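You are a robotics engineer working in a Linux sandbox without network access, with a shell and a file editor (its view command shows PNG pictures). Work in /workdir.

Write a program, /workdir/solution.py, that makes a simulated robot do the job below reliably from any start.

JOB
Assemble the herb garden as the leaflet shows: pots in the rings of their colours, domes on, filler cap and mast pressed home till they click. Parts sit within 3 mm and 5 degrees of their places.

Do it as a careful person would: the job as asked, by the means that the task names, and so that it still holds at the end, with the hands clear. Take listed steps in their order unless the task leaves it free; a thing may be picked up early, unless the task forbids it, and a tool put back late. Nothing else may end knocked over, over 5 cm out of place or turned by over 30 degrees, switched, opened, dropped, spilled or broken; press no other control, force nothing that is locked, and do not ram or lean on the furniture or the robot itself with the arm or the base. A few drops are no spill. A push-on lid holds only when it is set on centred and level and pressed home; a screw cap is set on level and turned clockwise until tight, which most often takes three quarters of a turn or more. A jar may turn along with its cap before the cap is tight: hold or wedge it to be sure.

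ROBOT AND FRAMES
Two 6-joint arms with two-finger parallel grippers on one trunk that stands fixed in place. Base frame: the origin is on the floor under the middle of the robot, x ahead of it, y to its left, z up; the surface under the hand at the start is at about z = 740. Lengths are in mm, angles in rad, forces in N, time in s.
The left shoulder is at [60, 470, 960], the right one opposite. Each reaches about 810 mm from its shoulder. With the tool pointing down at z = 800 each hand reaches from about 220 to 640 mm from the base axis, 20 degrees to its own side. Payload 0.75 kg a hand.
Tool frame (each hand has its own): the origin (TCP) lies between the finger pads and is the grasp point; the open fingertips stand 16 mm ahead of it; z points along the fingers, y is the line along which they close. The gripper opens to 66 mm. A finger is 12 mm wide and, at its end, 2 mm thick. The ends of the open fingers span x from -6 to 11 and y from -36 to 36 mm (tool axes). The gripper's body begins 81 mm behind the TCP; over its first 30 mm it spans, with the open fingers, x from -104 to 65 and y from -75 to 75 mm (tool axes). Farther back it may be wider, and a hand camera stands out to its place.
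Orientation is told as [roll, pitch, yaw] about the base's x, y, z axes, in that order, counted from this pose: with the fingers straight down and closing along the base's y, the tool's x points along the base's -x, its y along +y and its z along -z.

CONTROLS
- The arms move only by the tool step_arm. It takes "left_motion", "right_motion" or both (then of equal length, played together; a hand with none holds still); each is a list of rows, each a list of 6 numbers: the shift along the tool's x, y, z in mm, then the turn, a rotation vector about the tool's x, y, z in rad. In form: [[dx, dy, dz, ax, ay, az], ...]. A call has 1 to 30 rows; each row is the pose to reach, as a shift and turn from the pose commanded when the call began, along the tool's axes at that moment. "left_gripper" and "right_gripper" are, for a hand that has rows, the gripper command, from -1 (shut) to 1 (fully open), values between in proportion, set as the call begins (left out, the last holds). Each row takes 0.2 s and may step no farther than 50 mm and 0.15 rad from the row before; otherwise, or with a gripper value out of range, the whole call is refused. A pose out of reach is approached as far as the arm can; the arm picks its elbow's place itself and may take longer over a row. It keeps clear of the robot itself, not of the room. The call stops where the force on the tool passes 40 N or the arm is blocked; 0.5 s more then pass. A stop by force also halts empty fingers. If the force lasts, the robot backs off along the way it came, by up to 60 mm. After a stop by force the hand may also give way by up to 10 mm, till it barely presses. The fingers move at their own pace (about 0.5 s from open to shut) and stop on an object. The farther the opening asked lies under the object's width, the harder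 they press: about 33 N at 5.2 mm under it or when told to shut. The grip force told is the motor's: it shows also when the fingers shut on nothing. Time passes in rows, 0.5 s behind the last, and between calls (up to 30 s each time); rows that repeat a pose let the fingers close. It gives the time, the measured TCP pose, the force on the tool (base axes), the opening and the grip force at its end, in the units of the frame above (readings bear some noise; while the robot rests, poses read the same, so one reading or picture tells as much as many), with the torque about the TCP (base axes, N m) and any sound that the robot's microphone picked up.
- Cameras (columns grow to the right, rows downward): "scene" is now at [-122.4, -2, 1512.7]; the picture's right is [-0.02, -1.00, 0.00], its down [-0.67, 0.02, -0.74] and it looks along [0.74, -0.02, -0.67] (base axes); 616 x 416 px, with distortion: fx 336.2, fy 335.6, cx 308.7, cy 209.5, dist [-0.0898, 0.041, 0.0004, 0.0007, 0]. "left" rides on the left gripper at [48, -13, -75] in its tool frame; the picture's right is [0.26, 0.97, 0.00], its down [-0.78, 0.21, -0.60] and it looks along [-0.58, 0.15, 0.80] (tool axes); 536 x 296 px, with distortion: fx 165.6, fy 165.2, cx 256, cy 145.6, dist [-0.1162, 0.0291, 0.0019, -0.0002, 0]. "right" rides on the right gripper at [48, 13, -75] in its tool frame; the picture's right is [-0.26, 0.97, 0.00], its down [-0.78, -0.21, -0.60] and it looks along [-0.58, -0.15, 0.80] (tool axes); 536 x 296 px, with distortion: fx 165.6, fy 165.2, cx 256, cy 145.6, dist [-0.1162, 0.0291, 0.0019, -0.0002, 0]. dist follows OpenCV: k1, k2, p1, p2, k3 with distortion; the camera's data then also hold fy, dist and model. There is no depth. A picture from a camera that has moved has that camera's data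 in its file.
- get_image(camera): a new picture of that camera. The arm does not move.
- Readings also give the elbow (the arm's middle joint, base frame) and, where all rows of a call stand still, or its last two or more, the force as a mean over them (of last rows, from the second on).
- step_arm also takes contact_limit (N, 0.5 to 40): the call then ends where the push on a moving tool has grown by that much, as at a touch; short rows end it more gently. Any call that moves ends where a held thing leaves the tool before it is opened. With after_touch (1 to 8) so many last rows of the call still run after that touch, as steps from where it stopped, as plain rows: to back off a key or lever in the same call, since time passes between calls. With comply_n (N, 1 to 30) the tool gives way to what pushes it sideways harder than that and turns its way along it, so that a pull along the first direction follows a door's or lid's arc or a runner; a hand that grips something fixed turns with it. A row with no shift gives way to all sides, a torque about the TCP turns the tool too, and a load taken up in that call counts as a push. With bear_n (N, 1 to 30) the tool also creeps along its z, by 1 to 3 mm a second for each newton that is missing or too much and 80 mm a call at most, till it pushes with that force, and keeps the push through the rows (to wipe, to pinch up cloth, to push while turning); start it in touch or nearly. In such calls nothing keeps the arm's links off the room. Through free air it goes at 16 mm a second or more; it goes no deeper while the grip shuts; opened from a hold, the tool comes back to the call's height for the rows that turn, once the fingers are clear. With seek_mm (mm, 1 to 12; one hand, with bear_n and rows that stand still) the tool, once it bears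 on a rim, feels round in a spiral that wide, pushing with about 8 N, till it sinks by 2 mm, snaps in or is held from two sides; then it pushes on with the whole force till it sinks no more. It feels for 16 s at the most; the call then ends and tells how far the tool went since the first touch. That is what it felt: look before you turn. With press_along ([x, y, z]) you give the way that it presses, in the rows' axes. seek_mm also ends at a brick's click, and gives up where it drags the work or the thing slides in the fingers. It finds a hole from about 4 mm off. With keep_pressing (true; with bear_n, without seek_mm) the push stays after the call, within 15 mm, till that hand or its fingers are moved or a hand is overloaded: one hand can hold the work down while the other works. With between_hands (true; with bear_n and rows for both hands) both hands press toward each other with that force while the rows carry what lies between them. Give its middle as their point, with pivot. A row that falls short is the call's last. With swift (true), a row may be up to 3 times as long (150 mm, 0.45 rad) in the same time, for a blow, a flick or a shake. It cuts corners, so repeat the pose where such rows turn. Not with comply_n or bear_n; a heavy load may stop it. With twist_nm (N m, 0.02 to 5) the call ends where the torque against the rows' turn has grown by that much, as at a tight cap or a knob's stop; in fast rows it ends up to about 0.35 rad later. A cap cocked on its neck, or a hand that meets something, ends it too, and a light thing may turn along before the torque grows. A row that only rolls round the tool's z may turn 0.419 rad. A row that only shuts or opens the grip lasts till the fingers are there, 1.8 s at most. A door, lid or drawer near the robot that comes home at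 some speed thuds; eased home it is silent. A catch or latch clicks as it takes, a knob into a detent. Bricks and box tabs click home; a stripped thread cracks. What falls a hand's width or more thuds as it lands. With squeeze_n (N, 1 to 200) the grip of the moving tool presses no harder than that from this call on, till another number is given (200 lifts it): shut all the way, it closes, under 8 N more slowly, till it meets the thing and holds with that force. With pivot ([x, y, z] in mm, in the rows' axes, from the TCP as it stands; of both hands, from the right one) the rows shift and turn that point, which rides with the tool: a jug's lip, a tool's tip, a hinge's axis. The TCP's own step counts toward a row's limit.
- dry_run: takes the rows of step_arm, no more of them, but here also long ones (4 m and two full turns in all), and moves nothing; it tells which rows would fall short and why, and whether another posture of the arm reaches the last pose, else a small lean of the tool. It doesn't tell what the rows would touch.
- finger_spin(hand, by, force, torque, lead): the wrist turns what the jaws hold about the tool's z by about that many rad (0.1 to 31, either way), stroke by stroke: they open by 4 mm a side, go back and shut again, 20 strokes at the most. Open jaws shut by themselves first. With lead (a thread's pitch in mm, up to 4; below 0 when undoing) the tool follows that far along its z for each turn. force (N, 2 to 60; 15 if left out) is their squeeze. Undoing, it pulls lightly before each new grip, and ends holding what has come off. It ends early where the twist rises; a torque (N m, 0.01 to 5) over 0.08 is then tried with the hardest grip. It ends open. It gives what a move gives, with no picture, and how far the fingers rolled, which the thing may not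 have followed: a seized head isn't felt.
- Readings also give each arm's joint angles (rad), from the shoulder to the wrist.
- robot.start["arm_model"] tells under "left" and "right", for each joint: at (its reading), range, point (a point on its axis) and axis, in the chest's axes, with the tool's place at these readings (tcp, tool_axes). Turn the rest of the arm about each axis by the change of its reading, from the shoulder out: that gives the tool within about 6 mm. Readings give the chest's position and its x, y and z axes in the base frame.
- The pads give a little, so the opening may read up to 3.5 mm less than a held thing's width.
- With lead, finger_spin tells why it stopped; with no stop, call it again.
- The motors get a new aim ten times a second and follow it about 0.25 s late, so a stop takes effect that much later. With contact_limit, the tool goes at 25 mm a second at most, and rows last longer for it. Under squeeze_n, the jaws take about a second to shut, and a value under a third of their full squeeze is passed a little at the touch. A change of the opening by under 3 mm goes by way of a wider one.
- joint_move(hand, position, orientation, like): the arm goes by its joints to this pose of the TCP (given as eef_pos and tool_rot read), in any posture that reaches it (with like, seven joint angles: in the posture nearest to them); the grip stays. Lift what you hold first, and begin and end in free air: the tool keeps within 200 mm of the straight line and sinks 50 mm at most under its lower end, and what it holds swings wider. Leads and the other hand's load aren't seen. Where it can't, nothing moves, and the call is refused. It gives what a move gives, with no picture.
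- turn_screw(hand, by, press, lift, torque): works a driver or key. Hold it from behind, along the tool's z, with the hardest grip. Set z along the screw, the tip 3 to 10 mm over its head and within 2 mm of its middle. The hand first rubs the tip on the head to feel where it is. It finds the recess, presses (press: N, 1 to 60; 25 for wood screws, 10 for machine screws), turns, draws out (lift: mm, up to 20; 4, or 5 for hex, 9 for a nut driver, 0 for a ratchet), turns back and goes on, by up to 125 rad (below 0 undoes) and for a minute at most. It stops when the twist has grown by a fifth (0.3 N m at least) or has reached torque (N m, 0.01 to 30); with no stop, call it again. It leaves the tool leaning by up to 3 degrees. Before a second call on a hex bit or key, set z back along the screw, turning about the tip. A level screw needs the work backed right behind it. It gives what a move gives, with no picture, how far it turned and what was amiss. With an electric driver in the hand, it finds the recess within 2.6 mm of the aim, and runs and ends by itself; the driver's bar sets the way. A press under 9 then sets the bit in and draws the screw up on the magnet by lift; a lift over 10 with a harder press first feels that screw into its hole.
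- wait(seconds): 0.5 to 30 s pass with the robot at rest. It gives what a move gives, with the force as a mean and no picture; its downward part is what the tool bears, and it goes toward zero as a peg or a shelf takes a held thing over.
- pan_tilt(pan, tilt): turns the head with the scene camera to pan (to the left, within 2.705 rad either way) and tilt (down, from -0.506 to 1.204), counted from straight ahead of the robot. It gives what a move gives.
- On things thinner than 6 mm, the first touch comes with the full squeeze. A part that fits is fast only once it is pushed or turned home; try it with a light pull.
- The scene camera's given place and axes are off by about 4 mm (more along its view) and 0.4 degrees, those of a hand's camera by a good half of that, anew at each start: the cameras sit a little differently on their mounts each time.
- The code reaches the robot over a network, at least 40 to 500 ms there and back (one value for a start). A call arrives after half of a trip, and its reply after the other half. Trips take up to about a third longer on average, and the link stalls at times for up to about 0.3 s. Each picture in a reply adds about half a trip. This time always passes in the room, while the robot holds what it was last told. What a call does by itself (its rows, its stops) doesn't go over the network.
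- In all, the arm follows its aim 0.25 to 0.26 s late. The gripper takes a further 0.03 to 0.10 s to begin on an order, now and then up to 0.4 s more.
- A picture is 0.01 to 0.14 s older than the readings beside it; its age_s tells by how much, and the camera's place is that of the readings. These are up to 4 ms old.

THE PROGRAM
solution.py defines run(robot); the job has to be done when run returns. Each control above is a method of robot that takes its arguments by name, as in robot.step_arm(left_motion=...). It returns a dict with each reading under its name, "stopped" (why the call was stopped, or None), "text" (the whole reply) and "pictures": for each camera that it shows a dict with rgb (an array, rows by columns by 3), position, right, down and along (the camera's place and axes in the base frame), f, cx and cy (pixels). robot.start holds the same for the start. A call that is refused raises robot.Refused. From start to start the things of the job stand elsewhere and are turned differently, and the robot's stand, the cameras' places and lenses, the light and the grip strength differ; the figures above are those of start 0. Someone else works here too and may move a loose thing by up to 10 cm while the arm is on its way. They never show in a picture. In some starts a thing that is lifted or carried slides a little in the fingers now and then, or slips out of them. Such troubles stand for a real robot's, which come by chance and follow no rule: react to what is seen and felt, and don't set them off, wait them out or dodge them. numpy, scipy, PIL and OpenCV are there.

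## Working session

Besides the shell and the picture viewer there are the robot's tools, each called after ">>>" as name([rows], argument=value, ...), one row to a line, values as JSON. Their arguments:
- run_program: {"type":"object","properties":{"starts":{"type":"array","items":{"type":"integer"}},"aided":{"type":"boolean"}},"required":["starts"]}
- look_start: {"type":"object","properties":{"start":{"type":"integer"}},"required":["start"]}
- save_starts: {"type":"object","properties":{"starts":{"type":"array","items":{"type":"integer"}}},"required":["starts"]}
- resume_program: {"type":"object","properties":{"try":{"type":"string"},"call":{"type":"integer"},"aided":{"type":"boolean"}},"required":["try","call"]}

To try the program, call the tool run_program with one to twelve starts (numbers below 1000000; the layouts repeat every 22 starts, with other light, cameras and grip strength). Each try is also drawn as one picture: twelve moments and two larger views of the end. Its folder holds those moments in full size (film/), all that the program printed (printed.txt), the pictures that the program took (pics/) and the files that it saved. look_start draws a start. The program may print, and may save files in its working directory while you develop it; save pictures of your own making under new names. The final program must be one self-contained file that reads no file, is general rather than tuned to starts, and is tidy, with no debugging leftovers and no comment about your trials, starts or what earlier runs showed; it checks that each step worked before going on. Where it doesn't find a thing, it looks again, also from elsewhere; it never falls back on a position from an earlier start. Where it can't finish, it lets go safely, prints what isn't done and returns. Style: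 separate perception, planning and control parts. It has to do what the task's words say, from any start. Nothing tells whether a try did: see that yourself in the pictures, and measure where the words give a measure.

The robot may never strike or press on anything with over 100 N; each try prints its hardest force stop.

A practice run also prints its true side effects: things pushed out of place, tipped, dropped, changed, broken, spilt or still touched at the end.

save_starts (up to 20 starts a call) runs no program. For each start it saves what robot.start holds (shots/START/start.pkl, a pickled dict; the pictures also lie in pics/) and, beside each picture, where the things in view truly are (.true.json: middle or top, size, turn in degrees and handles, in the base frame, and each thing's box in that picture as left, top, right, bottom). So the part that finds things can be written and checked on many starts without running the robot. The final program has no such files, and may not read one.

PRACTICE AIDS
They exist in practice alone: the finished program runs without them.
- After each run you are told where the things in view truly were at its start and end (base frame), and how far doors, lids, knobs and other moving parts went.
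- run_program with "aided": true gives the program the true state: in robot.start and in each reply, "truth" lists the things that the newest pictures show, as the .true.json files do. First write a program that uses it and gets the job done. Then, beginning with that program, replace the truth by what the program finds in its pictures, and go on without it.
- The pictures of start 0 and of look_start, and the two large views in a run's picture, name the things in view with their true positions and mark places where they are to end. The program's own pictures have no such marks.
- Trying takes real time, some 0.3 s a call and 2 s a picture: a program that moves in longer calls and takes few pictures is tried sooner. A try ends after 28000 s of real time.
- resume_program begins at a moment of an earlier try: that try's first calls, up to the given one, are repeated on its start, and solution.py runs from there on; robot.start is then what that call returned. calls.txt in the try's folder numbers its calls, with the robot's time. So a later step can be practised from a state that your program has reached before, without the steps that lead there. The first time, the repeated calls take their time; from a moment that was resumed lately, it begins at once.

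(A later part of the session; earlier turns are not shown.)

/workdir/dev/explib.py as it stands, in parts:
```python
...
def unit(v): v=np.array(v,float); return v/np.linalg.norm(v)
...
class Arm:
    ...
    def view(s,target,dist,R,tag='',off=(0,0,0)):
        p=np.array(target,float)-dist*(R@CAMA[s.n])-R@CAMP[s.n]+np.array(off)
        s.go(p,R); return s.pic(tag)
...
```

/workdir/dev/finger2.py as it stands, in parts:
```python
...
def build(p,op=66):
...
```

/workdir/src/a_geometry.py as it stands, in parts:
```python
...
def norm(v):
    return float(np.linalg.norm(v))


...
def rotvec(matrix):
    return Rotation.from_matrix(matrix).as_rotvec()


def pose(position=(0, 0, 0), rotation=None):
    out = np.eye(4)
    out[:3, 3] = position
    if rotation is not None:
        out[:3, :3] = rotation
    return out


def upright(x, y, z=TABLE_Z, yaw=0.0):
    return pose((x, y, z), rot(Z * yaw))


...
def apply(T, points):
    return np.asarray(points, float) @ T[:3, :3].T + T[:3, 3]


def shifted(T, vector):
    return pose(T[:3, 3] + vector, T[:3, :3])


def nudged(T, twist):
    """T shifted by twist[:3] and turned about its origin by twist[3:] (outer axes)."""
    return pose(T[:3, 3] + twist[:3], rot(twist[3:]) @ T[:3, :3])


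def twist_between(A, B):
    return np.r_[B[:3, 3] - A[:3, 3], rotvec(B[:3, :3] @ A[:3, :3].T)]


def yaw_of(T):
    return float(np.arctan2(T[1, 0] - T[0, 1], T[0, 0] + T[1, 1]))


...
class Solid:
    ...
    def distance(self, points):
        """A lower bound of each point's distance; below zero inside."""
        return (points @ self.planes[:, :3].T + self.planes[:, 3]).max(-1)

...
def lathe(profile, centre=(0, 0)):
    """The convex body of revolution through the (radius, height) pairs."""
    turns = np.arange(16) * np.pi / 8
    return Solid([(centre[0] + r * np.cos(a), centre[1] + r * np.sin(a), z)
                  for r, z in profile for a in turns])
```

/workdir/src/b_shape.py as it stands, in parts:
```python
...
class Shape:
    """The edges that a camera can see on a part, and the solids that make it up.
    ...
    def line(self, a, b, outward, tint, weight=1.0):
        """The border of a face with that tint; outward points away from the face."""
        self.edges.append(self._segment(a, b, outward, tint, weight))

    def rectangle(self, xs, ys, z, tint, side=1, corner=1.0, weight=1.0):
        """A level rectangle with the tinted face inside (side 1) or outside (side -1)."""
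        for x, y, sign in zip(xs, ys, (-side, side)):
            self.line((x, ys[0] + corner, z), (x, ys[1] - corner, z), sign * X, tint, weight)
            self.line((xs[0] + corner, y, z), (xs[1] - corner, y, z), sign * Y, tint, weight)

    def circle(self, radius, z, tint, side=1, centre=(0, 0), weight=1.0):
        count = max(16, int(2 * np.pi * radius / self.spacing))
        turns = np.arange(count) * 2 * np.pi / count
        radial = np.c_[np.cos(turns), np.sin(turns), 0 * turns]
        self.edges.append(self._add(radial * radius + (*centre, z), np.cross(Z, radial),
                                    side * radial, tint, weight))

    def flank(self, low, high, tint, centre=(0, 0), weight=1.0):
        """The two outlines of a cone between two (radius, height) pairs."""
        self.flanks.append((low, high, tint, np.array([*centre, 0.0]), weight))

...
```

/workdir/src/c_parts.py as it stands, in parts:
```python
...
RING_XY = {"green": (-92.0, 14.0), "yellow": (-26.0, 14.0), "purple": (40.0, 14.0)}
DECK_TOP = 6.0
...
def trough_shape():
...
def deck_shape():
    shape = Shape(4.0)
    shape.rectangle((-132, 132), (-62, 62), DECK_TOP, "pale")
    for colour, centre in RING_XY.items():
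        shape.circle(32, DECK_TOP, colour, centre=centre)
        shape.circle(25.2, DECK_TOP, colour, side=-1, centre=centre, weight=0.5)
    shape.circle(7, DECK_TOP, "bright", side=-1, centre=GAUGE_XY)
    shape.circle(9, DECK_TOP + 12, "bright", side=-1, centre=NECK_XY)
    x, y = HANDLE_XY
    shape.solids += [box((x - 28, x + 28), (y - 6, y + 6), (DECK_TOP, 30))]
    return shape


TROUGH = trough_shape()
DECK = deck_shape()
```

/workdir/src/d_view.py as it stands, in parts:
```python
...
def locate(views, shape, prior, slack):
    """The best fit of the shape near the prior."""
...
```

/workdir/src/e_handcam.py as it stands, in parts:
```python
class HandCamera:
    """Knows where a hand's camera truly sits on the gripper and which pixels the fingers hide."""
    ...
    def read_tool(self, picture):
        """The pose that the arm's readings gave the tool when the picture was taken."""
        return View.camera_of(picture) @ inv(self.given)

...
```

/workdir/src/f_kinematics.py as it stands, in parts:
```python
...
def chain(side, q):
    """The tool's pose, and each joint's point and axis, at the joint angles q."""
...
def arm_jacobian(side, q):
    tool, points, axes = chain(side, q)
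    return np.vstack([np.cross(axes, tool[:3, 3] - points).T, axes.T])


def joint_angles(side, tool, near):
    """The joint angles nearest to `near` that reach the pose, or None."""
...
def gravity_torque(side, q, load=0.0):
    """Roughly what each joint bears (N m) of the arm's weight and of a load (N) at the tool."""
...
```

View /workdir/m.png

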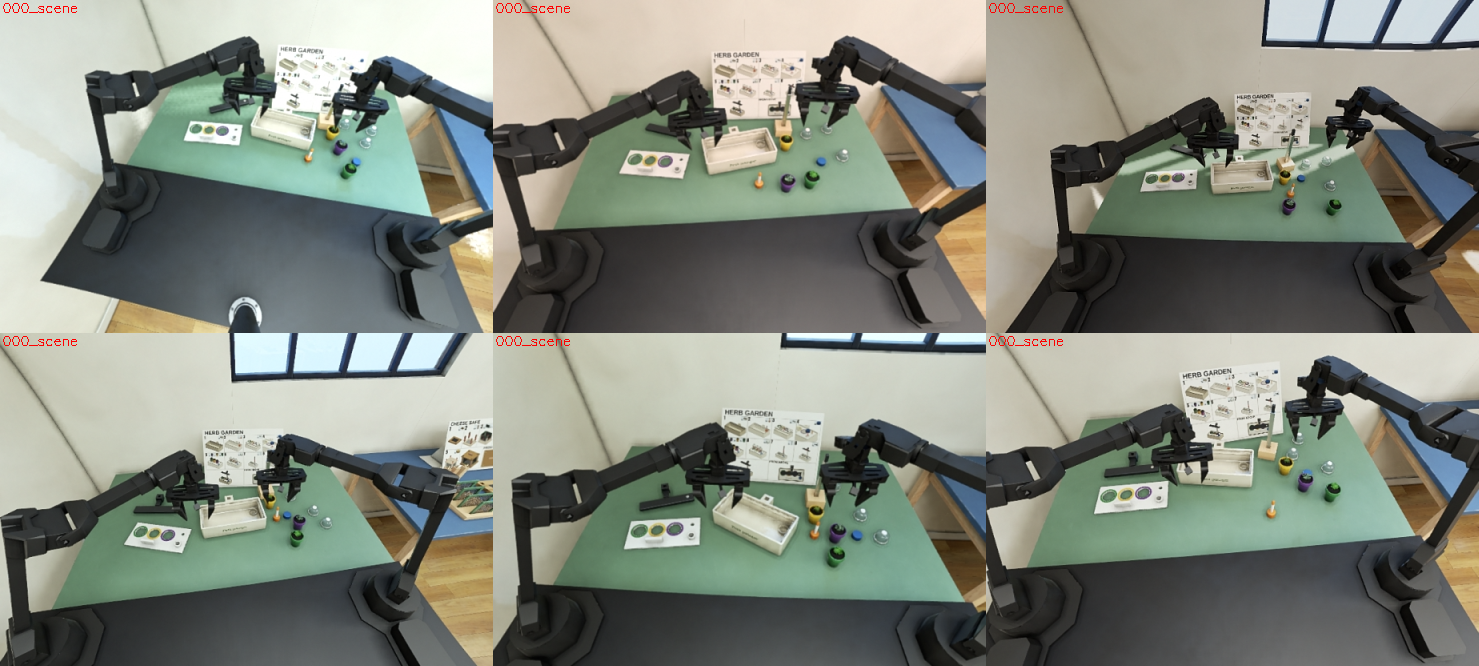

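```bash
cd /workdir/src; cat > g_routes.py <<'E'


REACH = 585.0


def leaning(position, heading, lean, spin=0.0):
    """A tool pose whose fingers lean from straight down toward the heading."""
    return pose(position, rot(Z * heading) @ rot(-Y * lean) @ rot(Z * spin) @ FINGERS_DOWN)


def bearing(side, point):
    return float(np.arctan2(*(point[:2] - SHOULDER[side][:2])[::-1]))


def stretch(side, tool):
    return norm(tool[:3, 3] - HAND * tool[:3, 2] - SHOULDER[side])


def posture(side, tool, near=np.array([0.0, 0, 1.5, 0, 1.2, 0])):
    """Joint angles for the pose that keep away from the arm's limits, or None."""
    wrist = tool[:3, 3] - HAND * tool[:3, 2] - SHOULDER[side]
    if not 280 < norm(wrist) < REACH or norm(wrist[:2]) < 200:
        return None
    q = joint_angles(side, tool, near)
    if q is None or abs(q[4]) < 0.25 or (q < JOINT_LOW + 0.12).any() or (q > JOINT_HIGH - 0.12).any():
        return None
    return q


def drawn_in(side, tool, limit=REACH - 10):
    """The pose, shifted level toward the shoulder as far as it takes to reach it."""
    wrist = tool[:3, 3] - HAND * tool[:3, 2] - SHOULDER[side]
    excess = norm(wrist[:2]) - np.sqrt(max(limit ** 2 - wrist[2] ** 2, 1.0))
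    return shifted(tool, -max(excess, 0.0) * unit(wrist * (1, 1, 0)))


def straight(start, goal, step=25.0):
    """The poses after the start on the straight way to the goal."""
    twist = twist_between(start, goal)
    count = int(max(1, np.ceil(norm(twist[:3]) / step), np.ceil(norm(twist[3:]) / (0.004 * step))))
    return [nudged(start, twist * k / count) for k in range(1, count + 1)]


def follow(side, q, poses):
    """The joint angles that go through the poses without a jump, or None."""
    path = []
    for tool in poses:
        following = posture(side, tool, q)
        if following is None or np.abs(following - q).max() > 0.45:
            return None
        path.append(q := following)
    return path


def finger_points():
    lines = [((x0, y0, 15.6), (x1, y1, z1)) for x0, x1, z1 in ((-3, -25, -52), (3.6, 0, -48), (9.5, 21, -40))
             for y0, y1 in ((0, 5.5), (3.2, 26.5))]
    blade = np.vstack([np.linspace(a, b, 9) for a, b in lines])
    return np.vstack([blade, list(itertools.product((-20, 3, 26), (7, 26.5), (-55, -70)))])


FINGER_POINTS = finger_points()
HAND_BALLS = np.array([(x, y, -96, 17) for x in (-25, 0, 25) for y in np.linspace(-60, 60, 6)]
                      + [(48, y, -86, 19) for y in (-13, 13)]
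                      + [(x, y, z, 20) for x in (-55, -85) for y in (-12, 12) for z in (-100, -130)]
                      + [(0, 0, -140, 45), (0, 0, -195, 45)], float)


def arm_balls(side, q, opening, cargo=None):
    """Rows of x, y, z and radius that cover the arm and its cargo (points in the tool frame)."""
    tool, points, _ = chain(side, q)
    finger = FINGER_POINTS + Y * opening / 2
    dots = np.vstack([finger, finger * (1, -1, 1)] + ([] if cargo is None else [cargo]))
    links = np.vstack([np.linspace(points[1], points[2], 5), np.linspace(points[2], points[3], 6)])
    return np.vstack([np.c_[apply(tool, dots), np.zeros(len(dots))],
                      np.c_[apply(tool, HAND_BALLS[:, :3]), HAND_BALLS[:, 3]],
                      np.c_[links, np.full(len(links), 42.0)]])


class Room:
    """What an arm must keep clear of: the table, posed shapes and the other arm."""

    BASE_PLATE = box((-400, 165), (-800, 800), (0, 918))

    def __init__(self, things, other_arm=None):
        self.things = [(shape.solids, inv(T)) for shape, T in things]
        self.other_arm = other_arm

    def gaps(self, balls):
        """The least clearance of each set of balls."""
        balls = np.asarray(balls)
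        centres, radii = balls[..., :3], balls[..., 3]
        gap = np.minimum(centres[..., 2] - TABLE_Z, self.BASE_PLATE.distance(centres) + 1e3 * (radii == 42))
        for solids, back in self.things:
            local = apply(back, centres)
            for solid in solids:
                gap = np.minimum(gap, solid.distance(local))
        if self.other_arm is not None:
            apart = np.linalg.norm(centres[..., None, :] - self.other_arm[:, :3], axis=-1) - self.other_arm[:, 3]
            gap = np.minimum(gap, apart.min(-1) - 15)
        return (gap - radii).min(-1)


def route(side, q, goal, room, opening, cargo=None, margin=30.0):
    """Joint angles along a way to the goal that keeps clear of the room, or None."""
    start, last = chain(side, q)[0], posture(side, goal, q)
    if last is None:
        return None
    ways = [[goal]]
    lifts = [(rise, back) for rise in (0, 40, 80, 130, 200, 280) for back in (0, 60, 140)]
    for rise, back in sorted(lifts, key=lambda lift: lift[0] + 1.5 * lift[1]):
        height = min(max(start[2, 3], goal[2, 3]) + rise, 1120)
        above = [drawn_in(side, shifted(T, Z * max(height - T[2, 3], 0)), min(stretch(side, T), REACH - 5) - back)
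                 for T in (start, goal)]
        ways += [[above[1], goal], [above[0], goal], above + [goal]]
    first_gap, last_gap = room.gaps([arm_balls(side, end, opening, cargo) for end in (q, last)])
    best, least_lack = None, 0.6
    for way in ways:
        poses = [T for a, b in zip([start] + way, way) if norm(twist_between(a, b)) > 1e-6 for T in straight(a, b)]
        path = follow(side, q, poses or [goal])
        if path is None:
            continue
        dense = np.array([p for a, b in zip([q] + path, path) for p in ((a + b) / 2, b)])
        balls = np.array([arm_balls(side, p, opening, cargo) for p in dense])
        tips = balls[:, 0, :3]
        near_start = first_gap - 2 + 0.15 * np.linalg.norm(tips - apply(start, FINGER_POINTS[0] + Y * opening / 2), axis=1)
        near_goal = last_gap - 2 + 0.15 * np.linalg.norm(tips - tips[-1], axis=1)
        wanted = np.minimum(margin, np.minimum(near_start, near_goal))
        lack = ((wanted - room.gaps(balls)) / np.maximum(wanted, 4.0)).max()
        if lack <= 0:
            return path
        if lack < least_lack:
            best, least_lack = path, lack
    return best
E
cat > m_arm.py <<'E'


# ======================================================================
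# Control
# ======================================================================

class Setback(Exception):
    """A step did not go as planned."""


class Arm:
    """Moves one tool to true poses, making up for the joints' offsets, play and softness."""

    STIFFNESS = np.array([43.0, 100.0, 100.0, 10.0, 37.0, 10.0])

    def __init__(self, robot, side):
        self.robot, self.side = robot, side
        self.offsets = np.zeros(6)
        self.trim = np.zeros((2, 6))
        self.going = np.zeros(6)
        self.note(robot.start)
        self.command = self.read
        self.camera = HandCamera(robot.start["pictures"][side], self.read, self.opening)

    @property
    def q(self):
        return self.read_q + self.offsets

    @property
    def tool(self):
        return chain(self.side, self.q)[0]

    def note(self, reply):
        side, self.reply = self.side, reply
        self.opening = reply[side + "_opening"]
        self.read_q = np.delete(reply[side + "_joint angles"], 2)
        turn = Rotation.from_euler("xyz", reply[side + "_tool_rot"]).as_matrix()
        self.note_pose(pose(reply[side + "_eef_pos"], turn @ FINGERS_DOWN))

    def note_pose(self, read):
        """Refine the coarse joint readings by the finer reading of the tool's pose."""
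        scale = np.array([1, 1, 1, 200, 200, 200.0])
        jacobian = arm_jacobian(self.side, self.read_q) * scale[:, None]
        miss = twist_between(chain(self.side, self.read_q)[0], read) * scale
        self.read_q = self.read_q + np.linalg.solve(jacobian.T @ jacobian + 100 * np.eye(6), jacobian.T @ miss)
        self.read = read

    def look(self):
        picture = self.robot.get_image(camera=self.side)["pictures"][self.side]
        self.note_pose(self.camera.read_tool(picture))
        return self.camera.view(picture, self.tool, self.opening)

    def lead(self, q, going):
        """How far each joint's aim must lie ahead of it while it goes down (-1) or up (1)."""
        torque = gravity_torque(self.side, q)
        middle = np.array([0, -5, -6, 0, 0, 0]) - torque * (0, 2.9, 0, 10, 8, 10)
        play = np.array([2.5, 12 + 1.1 * torque[1], 7.3, 2.5, 3, 3])
        return (middle + going * play) / 1000 + self.trim.mean(0) + going * (self.trim[1] - self.trim[0]) / 2

    def rows(self, path, force):
        """The poses to command so that the joints follow the path and the tool pushes with the force."""
        aims, before = [], self.q
        for q in path:
            self.going = np.clip(self.going + (q - before) / 0.0008, -1, 1)
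            strain = arm_jacobian(self.side, q)[:3].T @ force / 1000 / self.STIFFNESS
            aims.append(chain(self.side, q - self.offsets + self.lead(q, self.going) + strain)[0])
            before = q
        return aims

    def run(self, path, force=np.zeros(3), rest=1, **options):
        play({self: self.rows(path, force)}, rest, **options)

    def learn(self, wanted):
        """Adjust the leads by what the last free move fell short of the wanted joint angles."""
        short = np.clip(wanted - self.q, -0.03, 0.03)
        share = np.array([1 - self.going, 1 + self.going]) / 2
        self.trim += short * (0.3 + 0.7 * share)

    def miss(self, goal):
        twist = twist_between(self.tool, goal)
        return norm(twist[:3]) + 60 * norm(twist[3:])

    def glide(self, goal, step=25.0, **options):
        """Go straight to the goal, which may lie in touch with something."""
        path = follow(self.side, self.q, straight(self.tool, goal, step))
        if path is None:
            raise Setback(f"the {self.side} arm cannot reach there")
        self.run(path, **options)
        return path[-1]

    def settle(self, goal, within=1.0, step=25.0):
        """Go straight to a goal in free air, and correct till the readings show it reached."""
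        for _ in range(4):
            self.learn(self.glide(goal, step))
            if self.miss(goal) < within:
                break

    def grip(self, opening, **options):
        options[self.side + "_gripper"] = float(np.clip(opening / 33 - 1, -1, 1))
        play({self: [self.command]}, 2, **options)

    def park(self):
        home = leaning(SHOULDER[self.side] + (280, 0, 70), 0, 0)
        self.note(self.robot.joint_move(hand=self.side, position=home[:3, 3].tolist(), orientation=[0, 0, 0]))
        self.command = home


def play(aims, rest=1, **options):
    """Send each arm through its poses; all lists are equally long."""
    arms = list(aims)
    frames, before = [], [arm.command for arm in arms]
    for frame in zip(*aims.values()):
        twists = [twist_between(a, b) for a, b in zip(before, frame)]
        count = 1 + int(max(max(norm(t[:3]) / 45, norm(t[3:]) / 0.14) for t in twists))
        frames += [[nudged(a, t * (k + 1) / count) for a, t in zip(before, twists)] for k in range(count)]
        before = frame
    frames += [before] * rest
    for first in range(0, len(frames), 30):
        chunk = frames[first:first + 30]
        for k, arm in enumerate(arms):
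            local = [inv(arm.command) @ frame[k] for frame in chunk]
            options[arm.side + "_motion"] = [np.r_[T[:3, 3], rotvec(T[:3, :3])].tolist() for T in local]
        reply = arms[0].robot.step_arm(**options)
        cut_short = reply["stopped"] or "out of reach" in reply["text"]
        for arm, last in zip(arms, chunk[-1]):
            arm.note(reply)
            arm.command = arm.read if cut_short else last
        if cut_short:
            raise Setback(reply["stopped"] or "a pose was out of reach")
E
cat > h_calibration.py <<'E'


class Calibration:
    """Finds both arms' joint offsets from sightings of the trough, which stands level on the table."""

    OFFSET_SPREAD = np.array([1.2, 1.2, 1.2, 3.0, 2.0, 3.0]) * DEG
    NOISE = np.array([1.0, 1.0, 1.2, 0.3 * DEG, 0.3 * DEG, 0.3 * DEG])

    def __init__(self, trough):
        self.prior = np.r_[np.zeros(12), trough[:2, 3], yaw_of(trough)]
        self.spread = np.r_[self.OFFSET_SPREAD, self.OFFSET_SPREAD, 5.0, 5.0, 1.0 * DEG]
        self.state, self.covariance = self.prior, np.diag(self.spread ** 2)
        self.sightings = []

    def offsets(self, side, state=None):
        state = self.state if state is None else state
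        return state[:6] if side == "left" else state[6:12]

    def trough(self, state=None):
        x, y, yaw = (self.state if state is None else state)[12:]
        return upright(x, y, TABLE_Z, yaw)

    def _miss(self, state, side, read_q, relative):
        tool = chain(side, read_q + self.offsets(side, state))[0]
        return twist_between(self.trough(state), tool @ relative)

    def _gains(self, function):
        return np.array([(function(self.state + step) - function(self.state)) / step.sum()
                         for step in np.diag(self.spread * 1e-3)]).T

    def slack(self, side, read_q):
        """The root covariance of where the trough will appear from these joint readings."""
        relative = inv(chain(side, read_q + self.offsets(side))[0]) @ self.trough()
        gains = self._gains(lambda state: self._miss(state, side, read_q, relative))
        return np.linalg.cholesky(gains @ self.covariance @ gains.T + np.diag((2 * self.NOISE) ** 2))

    def add(self, side, read_q, relative, spread):
        self.sightings.append((side, read_q, relative, np.hypot(self.NOISE, 2 * spread)))
        for _ in range(5):
            trust = [1 / noise / np.sqrt(1 + np.mean((self._miss(self.state, *seen) / noise) ** 2) / 4)
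                     for *seen, noise in self.sightings]

            def misses(state):
                return np.concatenate([(state - self.prior) / self.spread]
                                      + [self._miss(state, *s[:3]) * w for s, w in zip(self.sightings, trust)])

            gains = self._gains(misses)
            self.covariance = np.linalg.inv(gains.T @ gains)
            self.state = self.state - self.covariance @ gains.T @ misses(self.state)
E
```

```text
(no output)
```

```bash
cd /workdir/src; python - <<'E'
s=open('c_parts.py').read()
s=s.replace('''TROUGH = trough_shape()
DECK = deck_shape()
''','''def pot_shape(colour):
    shape = Shape(2.5)
    shape.circle(27.5, 52, "any")
    shape.circle(24.7, 52, "dark")
    shape.circle(19.7, 0, colour)
    shape.flank((27.5, 40), (27.5, 52), colour)
    shape.flank((19.7, 0), (23, 40), colour)
    shape.solids += [lathe([(27.5, 40), (27.5, 52)]), lathe([(19.7, 0), (23, 40)]),
                     lathe([(8, 52), (17, 62), (17, 72), (8, 75)])]
    return shape


def cap_shape():
    shape = Shape(2.0)
    shape.circle(18, 0, "blue")
    shape.circle(17.5, 17, "any")
    shape.flank((18, 0), (18, 16), "blue")
    shape.solids += [lathe([(18, 0), (18, 16), (17.5, 17)])]
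    return shape


def float_shape():
    shape = Shape(2.0)
    shape.circle(15, 0, "orange")
    shape.circle(15, 18, "any")
    shape.flank((15, 0), (15, 18), "orange")
    shape.flank((5, 18), (5, 66), "any")
    shape.flank((5, 66), (5, 78), "orange")
    shape.solids += [lathe([(15, 0), (15, 18)]), lathe([(5, 0), (5, 82)])]
    return shape


def dome_shape():
    shape = Shape(2.0)
    shape.circle(8.7, 43, "bright")
    shape.circle(24, 8, "any")
    shape.solids += [lathe([(22, 0), (24, 8), (22, 28), (9, 43)])]
    return shape


def mast_shape():
    shape = Shape(4.0)
    for a, b in itertools.product((1, -1), (1, -1)):
        shape.line((a * 8, b * 8, 0), (a * 8, b * 8, 205), (a, b, 0), "any")
        shape.line((a * 6, b * 6, 205), (a * 6, b * 6, 229), (a, b, 0), "dark")
    shape.rectangle((-8, 8), (-8, 8), 205, "any")
    shape.rectangle((-6, 6), (-6, 6), 230, "dark")
    shape.solids += [box((-8, 8), (-8, 8), (0, 205)), box((-6, 6), (-6, 6), (205, 230))]
    return shape


def holder_shape():
    shape = Shape(4.0)
    shape.rectangle((-35, 35), (-35, 35), 40, "any")
    shape.rectangle((-35, 35), (-35, 35), 0, "pale")
    shape.solids += [box((-35, 35), (-35, 35), (0, 40))]
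    return shape


def lamp_shape():
    shape = Shape(3.0)
    shape.rectangle((-110, 110), (-55.5, -15), 12, "any", corner=4)
    shape.rectangle((-110, 110), (-55.5, -15), 0, "dark", corner=4)
    shape.rectangle((-16, 16), (23, 55), 30, "any")
    shape.rectangle((-16, 16), (23, 55), 0, "dark")
    for a, b in itertools.product((1, -1), (1, -1)):
        shape.line((a * 16, 39 + b * 16, 0), (a * 16, 39 + b * 16, 30), (a, b, 0), "dark")
    for side in (1, -1):
        shape.line((side * 11, -15, 17.5), (side * 11, 23, 17.5), side * X, "any")
    shape.circle(6, 12, "bright", centre=(88, -34.5))
    shape.solids += [box((-110, 110), (-55.5, -15), (0, 12)), box((-16, 16), (23, 55), (0, 30)),
                     box((-11, 11), (-15, 39), (4, 17.5))]
    return shape


TROUGH = trough_shape()
DECK = deck_shape()
POTS = {colour: pot_shape(colour) for colour in RING_XY}
CAP = cap_shape()
FLOAT = float_shape()
DOME = dome_shape()
MAST = mast_shape()
HOLDER = holder_shape()
LAMP = lamp_shape()
''')
s=s.replace('''    shape.solids += [box((x - 28, x + 28), (y - 6, y + 6), (DECK_TOP, 30))]''','''    shape.solids += [box((x - 28, x + 28), (y - 6, y + 6), (DECK_TOP, 30)),
                     box((-132, 132), (-62, 62), (0, DECK_TOP - 0.1))]''')
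open('c_parts.py','w').write(s)
s=open('g_routes.py').read()
s=s.replace('''def straight(start''','''def viewpoint(side, target, distance, heading, lean, spin=0.0, aim=18 * DEG):
    """A tool pose whose camera has the target in the clear, ahead of the fingers."""
    tool = leaning((0, 0, 0), heading, lean, spin)
    camera = np.array([48, 13 if side == "right" else -13, -75])
    return drawn_in(side, shifted(tool, target - apply(tool, camera + distance * (rot(-Y * aim) @ Z))))


def straight(start''')
open('g_routes.py','w').write(s)
E
cd ../dev; cat > devlib.py <<'E'


# ---- development aids ----
import pickle, time, traceback, sys
np.set_printoptions(precision=2, suppress=True, linewidth=200)
VIEWS, CALLS, TAG = [], [], ['']
class Logged:
    def __init__(s, r): s.r = r; s.start = r.start; s.Refused = r.Refused
    def __getattr__(s, name):
        def call(**k):
            o = getattr(s.r, name)(**k)
            CALLS.append(dict(name=name, args=k, tag=TAG[0], out={a: b for a, b in o.items() if a != 'pictures'}))
            if name == 'get_image' and k['camera'] == 'scene':
                VIEWS.append(dict(hand='scene', pic=o['pictures']['scene'], tag=TAG[0], truth=o.get('truth'), call=len(CALLS)))
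            if name == 'get_image': s.last_image = o
            if name not in ('get_image',):
                ex = [l for l in o['text'].split('\n') if l.strip() and not l.startswith(('left_', 'right_', 'chest', 'head', 'time_s', 'truth'))]
                if ex or o.get('stopped'): print('   [%d %s]' % (len(CALLS), name), o.get('stopped'), ex)
            return o
        return call
_look = Arm.look
def look(self):
    v = _look(self); o = self.robot.last_image
    VIEWS.append(dict(hand=self.side, pic=o['pictures'][self.side], tool=v.tool, read_q=self.read_q.copy(), mount=self.camera.mount, opening=self.opening, tag=TAG[0], truth=o.get('truth'), call=len(CALLS)))
    return v
Arm.look = look
def dump(extra=None):
    pickle.dump(dict(views=VIEWS, calls=CALLS, extra=extra), open('log.pkl', 'wb'))
NAMES = {'herb trough': 'trough', 'pot deck': 'deck', 'grow lamp': 'lamp', 'lamp mast': 'mast', 'mast holder': 'holder', 'float gauge': 'float', 'filler cap': 'cap', 'basil pot': 'green', 'thyme pot': 'yellow', 'sage pot': 'purple', 'seedling dome': 'dome'}
def truth_poses(truth):
    out = {}; k = 0
    for t in truth:
        n = NAMES.get(t['name'])
        if n is None: continue
        if n == 'dome': n = 'dome%d' % k; k += 1
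        T = upright(t['centre'][0], t['centre'][1], t['foot_top_z'][0], t['yaw'] * DEG)
        out[n] = T @ pose((0, -18.5, 0)) if n == 'trough' else T
    return out
def deg(t): return np.r_[t[:3], t[3:] / DEG]
E
cat > build.sh <<'E'
#!/bin/bash
# build.sh [dev files...] -> solution.py
cd /workdir; cat src/[a-z]_*.py > solution.py
for f in "$@"; do cat dev/$f >> solution.py; done
python -m py_compile solution.py && wc -l solution.py
E
chmod +x build.sh
cat > e5.py <<'E'
SH = dict(trough=TROUGH, deck=DECK, lamp=LAMP, mast=MAST, holder=HOLDER, float=FLOAT, cap=CAP, dome0=DOME, dome1=DOME, dome2=DOME, **POTS)
def run(robot):
    robot = Logged(robot)
    try: explore(robot)
    except Exception: traceback.print_exc(file=sys.stdout)
    dump()
def explore(robot):
    arms = {s: Arm(robot, s) for s in ('left', 'right')}
    for a in arms.values(): a.park()
    robot.pan_tilt(pan=0.0, tilt=0.8)
    W = truth_poses(robot.get_image(camera='scene')['truth']); print(list(W))
    def travel(arm, goal, within=2.0):
        other = arms['left' if arm.side == 'right' else 'right']
        room = Room([(SH[n], T) for n, T in W.items()], arm_balls(other.side, other.q, other.opening)[-60:])
        q = posture(arm.side, goal, arm.q)
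        if q is None or room.gaps([arm_balls(arm.side, q, arm.opening)])[0] < 12: return False
        t = time.time(); path = route(arm.side, arm.q, goal, room, arm.opening)
        if path is None: print('no route'); return False
        t = time.time() - t
        arm.run(path); e = [deg(twist_between(goal, arm.tool))]; m = [arm.miss(goal)]; arm.learn(path[-1])
        while m[-1] > within and len(m) < 4: arm.learn(arm.glide(goal)); m.append(arm.miss(goal))
        print(arm.side[0], len(path), 'rows %.1fs' % t, e[0], np.array(m))
        return True
    cal = Calibration(W['trough'])
    for arm in arms.values():
        c = apply(W['trough'], (0, 0, 50)); TAG[0] = 'cal'
        for turn, lean, spin in ((0, 25, 0), (-25, 35, -35), (25, 35, 35), (0, 50, 0), (10, 15, -40), (-10, 15, 40)):
            if not travel(arm, viewpoint(arm.side, c, 230, bearing(arm.side, c) + turn * DEG, lean * DEG, spin * DEG), 30): print('skip'); continue
            v = arm.look(); f = locate([v], TROUGH, cal.trough(), cal.slack(arm.side, arm.read_q))
            print('  fit %.2f %d' % (f.support, f.count), deg(twist_between(cal.trough(), f.T)), deg(f.spread))
            if f.support > 0.5: cal.add(arm.side, arm.read_q, inv(v.tool) @ f.T, f.spread)
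            for a in arms.values(): a.offsets = cal.offsets(a.side)
        print('offsets', arm.offsets / DEG, deg(twist_between(W['trough'], cal.trough())))
        if arm.side == 'left': targets = [('deck', (-25, -40, 20), 130), ('deck', (104, -28, 12), 110), ('lamp', (0, 10, 15), 140), ('trough', (0, 88, 72), 150), ('trough', (-130, -60, 66), 120)]
        else: targets = [('float', (0, 0, 40), 150), ('cap', (0, 0, 8), 130), ('green', (0, 0, 35), 140), ('purple', (0, 0, 35), 140), ('yellow', (0, 0, 35), 140), ('dome0', (0, 0, 20), 120), ('dome1', (0, 0, 20), 120), ('dome2', (0, 0, 20), 120), ('mast', (0, 0, 205), 120), ('holder', (0, 0, 40), 170)]
        for n, p, d in targets:
            c = apply(W[n], p); TAG[0] = n; got = 0
            for turn, lean in ((0, 0), (-30, 20), (30, 30), (0, 45), (20, 55), (-20, 60), (0, 70), (45, 70)):
                g = viewpoint(arm.side, c, d, bearing(arm.side, c) + turn * DEG, lean * DEG)
                if norm(apply(g, (48, 0, -75)) - c) < d + 25 and got < 4 and travel(arm, g): arm.look(); got += 1
        TAG[0] = 'press'
        for xy, lean in (((270, 470), 0), ((480, 520), 20)) if arm.side == 'left' else (((270, -100), 15),):
            g = leaning((*xy, 790), bearing(arm.side, np.array(xy)), lean * DEG)
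            if not travel(arm, g): continue
            arm.grip(0); g = shifted(g, -Z * 37); q = arm.glide(g, 10); q0 = arm.read_q; c0 = joint_angles(arm.side, arm.command, q0)
            for F in (0, 4, 8, 12, 16, 20, 0):
                arm.run([q], force=-Z * F, rest=3)
                f = np.array(arm.reply[arm.side + '_contact_force']); m = np.array(arm.reply[arm.side + '_wrist_torque'])
                print('press', F, deg(twist_between(g, arm.tool)), f, m, 'lag', 1000 * (joint_angles(arm.side, arm.command, q0) - arm.read_q), 'tau', -arm_jacobian(arm.side, arm.read_q).T @ np.r_[f / 1000, m])
            arm.glide(shifted(g, Z * 60)); arm.grip(66)
        travel(arm, leaning(SHOULDER[arm.side] + (280, 0, 70), 0, 0))
        print('trim', arm.trim * 1000)
E
./build.sh devlib.py e5.py
```

```text
1056 solution.py
```

>>> run_program(starts=[0,10,15], aided=true)

```text
start 0: the program ran to its end; ended at 204 s after 108 calls; force stops 0; side effects: none; picture: runs/010_start0/film.png
truly, at the start (base frame, mm): herb trough middle [563.0, -26.0, 776.0], turned -98.0 degrees; float gauge middle [408.0, -164.0, 781.0], turned -105.0 degrees; pot deck middle [441.0, 296.0, 755.0], turned -93.0 degrees; basil pot middle [372.0, -375.0, 777.0], turned -56.0 degrees; seedling dome middle [463.0, -443.0, 761.0], turned -100.0 degrees; thyme pot middle [526.0, -246.0, 777.0], turned -81.0 degrees; seedling dome middle [644.0, -340.0, 761.0], turned -78.0 degrees; sage pot middle [384.0, -263.0, 777.0], turned -54.0 degrees; seedling dome middle [626.0, -438.0, 761.0], turned -52.0 degrees; grow lamp middle [619.0, 284.0, 755.0], turned -72.0 degrees; filler cap middle [466.0, -332.0, 748.0], turned -66.0 degrees; lamp mast middle [626.0, -256.0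, 863.0], turned -82.0 degrees; mast holder middle [626.0, -256.0, 760.0], turned -82.0 degrees
truly, at the end (base frame, mm): herb trough middle [618.0, -53.0, 776.0], turned -97.0 degrees; float gauge middle [408.0, -164.0, 781.0], turned -105.0 degrees; pot deck middle [441.0, 296.0, 755.0], turned -93.0 degrees; basil pot middle [372.0, -375.0, 777.0], turned -56.0 degrees; seedling dome middle [463.0, -443.0, 761.0], turned -100.0 degrees; thyme pot middle [526.0, -246.0, 777.0], turned -81.0 degrees; seedling dome middle [644.0, -340.0, 761.0], turned -78.0 degrees; sage pot middle [384.0, -263.0, 777.0], turned -54.0 degrees; seedling dome middle [625.0, -438.0, 761.0], turned -51.0 degrees; grow lamp middle [619.0, 284.0, 755.0], turned -72.0 degrees; filler cap middle [466.0, -332.0, 748.0], turned -66.0 degrees; lamp mast middle [626.0, -256.0, 863.0], turned -82.0 degrees
 [2.967, -2.967]"]
r 17 rows 1.1s [-0.93 -1.23  1.45  0.01 -0.16 -0.51] [2.68 0.95]
   [82 step_arm] None ["right joints allow a turn about the tool's z of: [1.92, -4.014]"]
   [83 step_arm] None ["right joints allow a turn about the tool's z of: [1.92, -4.014]"]
r 7 rows 0.1s [-0.14  0.64  1.75  0.24 -0.08  0.02] [2.13 1.53]
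   [85 step_arm] None ["right joints allow a turn about the tool's z of: [4.712, -1.396]"]
   [86 step_arm] None ["right joints allow a turn about the tool's z of: [4.712, -1.396]"]
   [87 step_arm] None ["right joints allow a turn about the tool's z of: [4.712, -1.396]"]
r 15 rows 0.1s [-0.49  1.88  1.32  0.55  0.32  0.15] [3.03 2.2  1.03]
   [89 step_arm] None ["right joints allow a turn about the tool's z of: [5.585, -0.349]"]
   [90 step_arm] None ["right joints allow a turn about the tool's z of: [5.585, -0.349]"]
r 7 rows 0.3s [-1.44  0.95 -0.09  0.1   0.55  0.46] [2.49 1.49]
   [92 step_arm] None ["right joints allow a turn about the tool's z of: [5.585, -0.349]"]
   [93 step_arm] None ["right joints allow a turn about the tool's z of: [5.585, -0.349]"]
   [94 step_arm] None ["right joints allow a turn about the tool's z of: [5.585, -0.349]"]
r 7 rows 0.1s [ 1.71  0.42  2.97  0.01 -0.48 -0.27] [4.03 2.54 1.55]
   [96 step_arm] None ["right joints allow a turn about the tool's z of: [2.967, -2.967]"]
r 19 rows 6.6s [-0.85 -0.23 -0.61 -0.18  0.02  0.25] [1.4]
   [98 step_arm] None ["right joints allow a turn about the tool's z of: [3.665, -2.443]"]
   [99 step_arm] None ["right joints allow a turn about the tool's z of: [4.363, -1.745]"]
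   [100 step_arm] None ["right joints allow a turn about the tool's z of: [4.189, -1.745]"]
   [101 step_arm] None ["right joints allow a turn about the tool's z of: [4.363, -1.745]"]
r 34 rows 6.9s [ 2.32  0.52  0.57  0.18 -0.42 -0.14] [2.95 3.09 1.48]
   [103 step_arm] None ["right joints allow a turn about the tool's z of: [1.396, -4.712]"]
r 26 rows 1.0s [-0.07 -0.77  0.86 -0.49  0.16  0.61] [1.99]
no route
no route
   [105 step_arm] None ["right joints allow a turn about the tool's z of: [5.411, -0.698]"]
r 27 rows 0.8s [-0.04 -0.24 -0.43  0.46  0.22  0.11] [1.04]
   [107 step_arm] None ["right joints allow a turn about the tool's z of: [2.967, -2.967]"]
   [108 step_arm] None ["right joints allow a turn about the tool's z of: [2.967, -2.967]"]
r 15 rows 0.1s [-1.3   0.69  0.73  0.36 -0.09 -0.21] [2.09 1.19]
trim [[ 5.45  4.04  3.79  0.64  0.63  6.64]
 [ 5.49 -4.53  0.25 -5.28 -0.35  2.75]]

start 10: the program ran to its end; ended at 217 s after 118 calls; force stops 0; side effects: none; picture: runs/010_start10/film.png
truly, at the start (base frame, mm): herb trough middle [590.0, -9.0, 776.0], turned -100.0 degrees; float gauge middle [354.0, -183.0, 781.0], turned -127.0 degrees; pot deck middle [477.0, 318.0, 755.0], turned -89.0 degrees; basil pot middle [406.0, -414.0, 777.0], turned -70.0 degrees; seedling dome middle [547.0, -450.0, 761.0], turned -116.0 degrees; thyme pot middle [552.0, -273.0, 777.0], turned -72.0 degrees; seedling dome middle [635.0, -325.0, 761.0], turned -98.0 degrees; sage pot middle [462.0, -327.0, 777.0], turned -96.0 degrees; seedling dome middle [730.0, -373.0, 761.0], turned -95.0 degrees; grow lamp middle [645.0, 340.0, 755.0], turned -88.0 degrees; filler cap middle [527.0, -360.0, 748.0], turned -91.0 degrees; lamp mast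 middle [663.0, -224.0, 863.0], turned -110.0 degrees; mast holder middle [663.0, -224.0, 760.0], turned -110.0 degrees
truly, at the end (base frame, mm): herb trough middle [590.0, -9.0, 776.0], turned -100.0 degrees; float gauge middle [354.0, -183.0, 781.0], turned -127.0 degrees; pot deck middle [477.0, 318.0, 755.0], turned -89.0 degrees; basil pot middle [406.0, -414.0, 777.0], turned -70.0 degrees; seedling dome middle [547.0, -450.0, 761.0], turned -116.0 degrees; thyme pot middle [552.0, -273.0, 777.0], turned -72.0 degrees; seedling dome middle [635.0, -325.0, 761.0], turned -98.0 degrees; sage pot middle [462.0, -327.0, 777.0], turned -96.0 degrees; seedling dome middle [730.0, -373.0, 761.0], turned -95.0 degrees; grow lamp middle [645.0, 340.0, 755.0], turned -88.0 degrees; filler cap middle [527.0, -360.0, 748.0], turned -91.0 degrees; lamp mast middle [663.0, -224.0, 863.0], turned -110.0 degrees; mast holder middle [663.0, -224.0, 760.0], turned -110.0 degrees; leaflet middle [855.0, -98.0, 873.0], turned -82.0 degrees
ol's z of: [2.967, -2.967]"]
   [93 step_arm] None ["right joints allow a turn about the tool's z of: [2.967, -2.967]"]
r 11 rows 0.4s [-2.14  0.03 -0.59  0.07  0.64  0.21] [2.93 0.66]
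   [95 step_arm] None ["right joints allow a turn about the tool's z of: [2.269, -3.665]"]
   [96 step_arm] None ["right joints allow a turn about the tool's z of: [2.269, -3.665]"]
   [97 step_arm] None ["right joints allow a turn about the tool's z of: [2.269, -3.665]"]
   [98 step_arm] None ["right joints allow a turn about the tool's z of: [2.269, -3.665]"]
r 10 rows 0.3s [ 0.08  1.15  1.15  0.13 -0.14  0.35] [2.04 2.77 4.29 0.76]
   [100 step_arm] None ["right joints allow a turn about the tool's z of: [3.84, -2.094]"]
r 11 rows 0.1s [-0.73 -0.62  0.04 -0.21 -0.27 -0.13] [1.33]
   [102 step_arm] None ["right joints allow a turn about the tool's z of: [3.665, -2.269]"]
   [103 step_arm] None ["right joints allow a turn about the tool's z of: [3.665, -2.269]"]
   [104 step_arm] None ["right joints allow a turn about the tool's z of: [3.665, -2.269]"]
   [105 step_arm] None ["right joints allow a turn about the tool's z of: [3.665, -2.269]"]
r 14 rows 0.3s [ 0.25  1.46  2.16 -0.19  0.21  0.29] [3.05 5.54 2.61 1.64]
   [107 step_arm] None ["right joints allow a turn about the tool's z of: [3.142, -2.967]"]
   [108 step_arm] None ["right joints allow a turn about the tool's z of: [2.967, -2.967]"]
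   [109 step_arm] None ["right joints allow a turn about the tool's z of: [3.142, -2.967]"]
   [110 step_arm] None ["right joints allow a turn about the tool's z of: [3.142, -2.967]"]
r 6 rows 0.1s [-0.04  1.32  0.46  0.58 -0.46  0.21] [2.21 3.8  2.92 1.43]
   [112 step_arm] None ["right joints allow a turn about the tool's z of: [4.189, -1.92]"]
   [113 step_arm] None ["right joints allow a turn about the tool's z of: [4.189, -1.92]"]
   [114 step_arm] None ["right joints allow a turn about the tool's z of: [4.189, -1.92]"]
r 4 rows 0.0s [ 0.63  0.62  2.25 -0.18 -0.13 -0.38] [2.88 2.69 1.79]
   [116 step_arm] None ["right joints allow a turn about the tool's z of: [1.571, -4.363]"]
   [117 step_arm] None ["right joints allow a turn about the tool's z of: [1.571, -4.538]"]
r 16 rows 0.1s [-0.21 -0.78 -2.17  0.03  0.42 -0.06] [2.76 1.23]
Traceback (most recent call last):
  File "solution.py", line 1008, in run
    try: explore(robot)
         ~~~~~~~^^^^^^^
  File "solution.py", line 1041, in explore
    c = apply(W[n], p); TAG[0] = n; got = 0
              ~^^^
KeyError: 'holder'

start 15: the program ran to its end; ended at 126 s after 77 calls; force stops 0; side effects: none; picture: runs/010_start15/film.png
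truly, at the start (base frame, mm): herb trough middle [540.0, -7.0, 776.0], turned -84.0 degrees; float gauge middle [443.0, -237.0, 781.0], turned -130.0 degrees; pot deck middle [516.0, 340.0, 755.0], turned -84.0 degrees; basil pot middle [357.0, -402.0, 777.0], turned -99.0 degrees; seedling dome middle [493.0, -436.0, 761.0], turned -114.0 degrees; thyme pot middle [522.0, -215.0, 777.0], turned -79.0 degrees; seedling dome middle [636.0, -348.0, 761.0], turned -54.0 degrees; sage pot middle [356.0, -209.0, 777.0], turned -109.0 degrees; seedling dome middle [660.0, -463.0, 761.0], turned -93.0 degrees; grow lamp middle [758.0, 276.0, 755.0], turned -111.0 degrees; filler cap middle [542.0, -306.0, 748.0], turned -87.0 degrees; lamp mast middle [628.0, -238.0, 863.0], turned -74.0 degrees; mast holder middle [628.0, -238.0, 760.0], turned -74.0 degrees
truly, at the end (base frame, mm): herb trough middle [540.0, -7.0, 776.0], turned -84.0 degrees; float gauge middle [443.0, -237.0, 781.0], turned -130.0 degrees; pot deck middle [516.0, 340.0, 755.0], turned -84.0 degrees; basil pot middle [357.0, -402.0, 777.0], turned -99.0 degrees; seedling dome middle [493.0, -436.0, 761.0], turned -114.0 degrees; thyme pot middle [522.0, -215.0, 777.0], turned -79.0 degrees; seedling dome middle [636.0, -348.0, 761.0], turned -54.0 degrees; sage pot middle [356.0, -209.0, 777.0], turned -109.0 degrees; seedling dome middle [660.0, -463.0, 761.0], turned -93.0 degrees; grow lamp middle [758.0, 276.0, 755.0], turned -111.0 degrees; filler cap middle [542.0, -306.0, 748.0], turned -87.0 degrees; lamp mast middle [628.0, -238.0, 863.0], turned -74.0 degrees
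llow a turn about the tool's z of: [1.222, -4.887]"]
   [56 step_arm] None ["left joints allow a turn about the tool's z of: [1.222, -4.887]"]
   [57 step_arm] None ["left joints allow a turn about the tool's z of: [1.222, -4.887]"]
l 26 rows 0.3s [1.81 3.94 1.42 0.21 0.04 0.43] [5.07 2.02 3.49 1.39]
   [59 step_arm] None ["left joints allow a turn about the tool's z of: [2.967, -2.967]"]
   [60 step_arm] None ["left joints allow a turn about the tool's z of: [2.967, -2.967]"]
l 13 rows 0.4s [ 1.25  2.69 -1.69  0.36 -0.11  0.4 ] [3.98 1.  ]
   [62 step_arm] None ["left joints allow a turn about the tool's z of: [2.269, -3.84]"]
   [63 step_arm] None ["left joints allow a turn about the tool's z of: [2.269, -3.84]"]
l 8 rows 0.1s [-0.88 -0.09  1.76 -0.14 -0.17  0.08] [2.2  0.54]
   [65 step_arm] None ["left joints allow a turn about the tool's z of: [4.014, -1.92]"]
   [66 step_arm] None ["left joints allow a turn about the tool's z of: [4.014, -1.92]"]
   [67 step_arm] None ["left joints allow a turn about the tool's z of: [4.014, -1.92]"]
l 13 rows 0.3s [ 1.23 -1.15  7.3  -0.56 -0.61  0.1 ] [8.36 3.84 1.36]
   [69 step_arm] None ["left joints allow a turn about the tool's z of: [5.585, -0.349]"]
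   [70 step_arm] None ["left joints allow a turn about the tool's z of: [5.585, -0.349]"]
   [71 step_arm] None ["left joints allow a turn about the tool's z of: [5.585, -0.349]"]
l 6 rows 0.1s [-1.4  -2.86 -2.34  0.03  0.31 -0.03] [4.29 4.51 1.18]
   [73 step_arm] None ["left joints allow a turn about the tool's z of: [2.967, -2.967]"]
   [74 step_arm] None ["left joints allow a turn about the tool's z of: [2.967, -2.967]"]
   [75 step_arm] None ["left joints allow a turn about the tool's z of: [2.967, -2.967]"]
   [76 step_arm] None ["left joints allow a turn about the tool's z of: [2.967, -3.142]"]
l 26 rows 0.3s [-3.56  3.4  -2.97  0.32  0.47  0.23] [6.4  2.89 2.08 2.05]
   [77 step_arm] None ["left joints allow a turn about the tool's z of: [2.967, -3.142]"]
Traceback (most recent call last):
  File "solution.py", line 1008, in run
    try: explore(robot)
         ~~~~~~~^^^^^^^
  File "solution.py", line 1049, in explore
    arm.grip(0); g = shifted(g, -Z * 37); q = arm.glide(g, 10); q0 = arm.read_q; c0 = joint_angles(arm.side, arm.command, q0)
                                              ~~~~~~~~~^^^^^^^
  File "solution.py", line 923, in glide
    raise Setback(f"the {self.side} arm cannot reach there")
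<run_path>.Setback: the left arm cannot reach there
```

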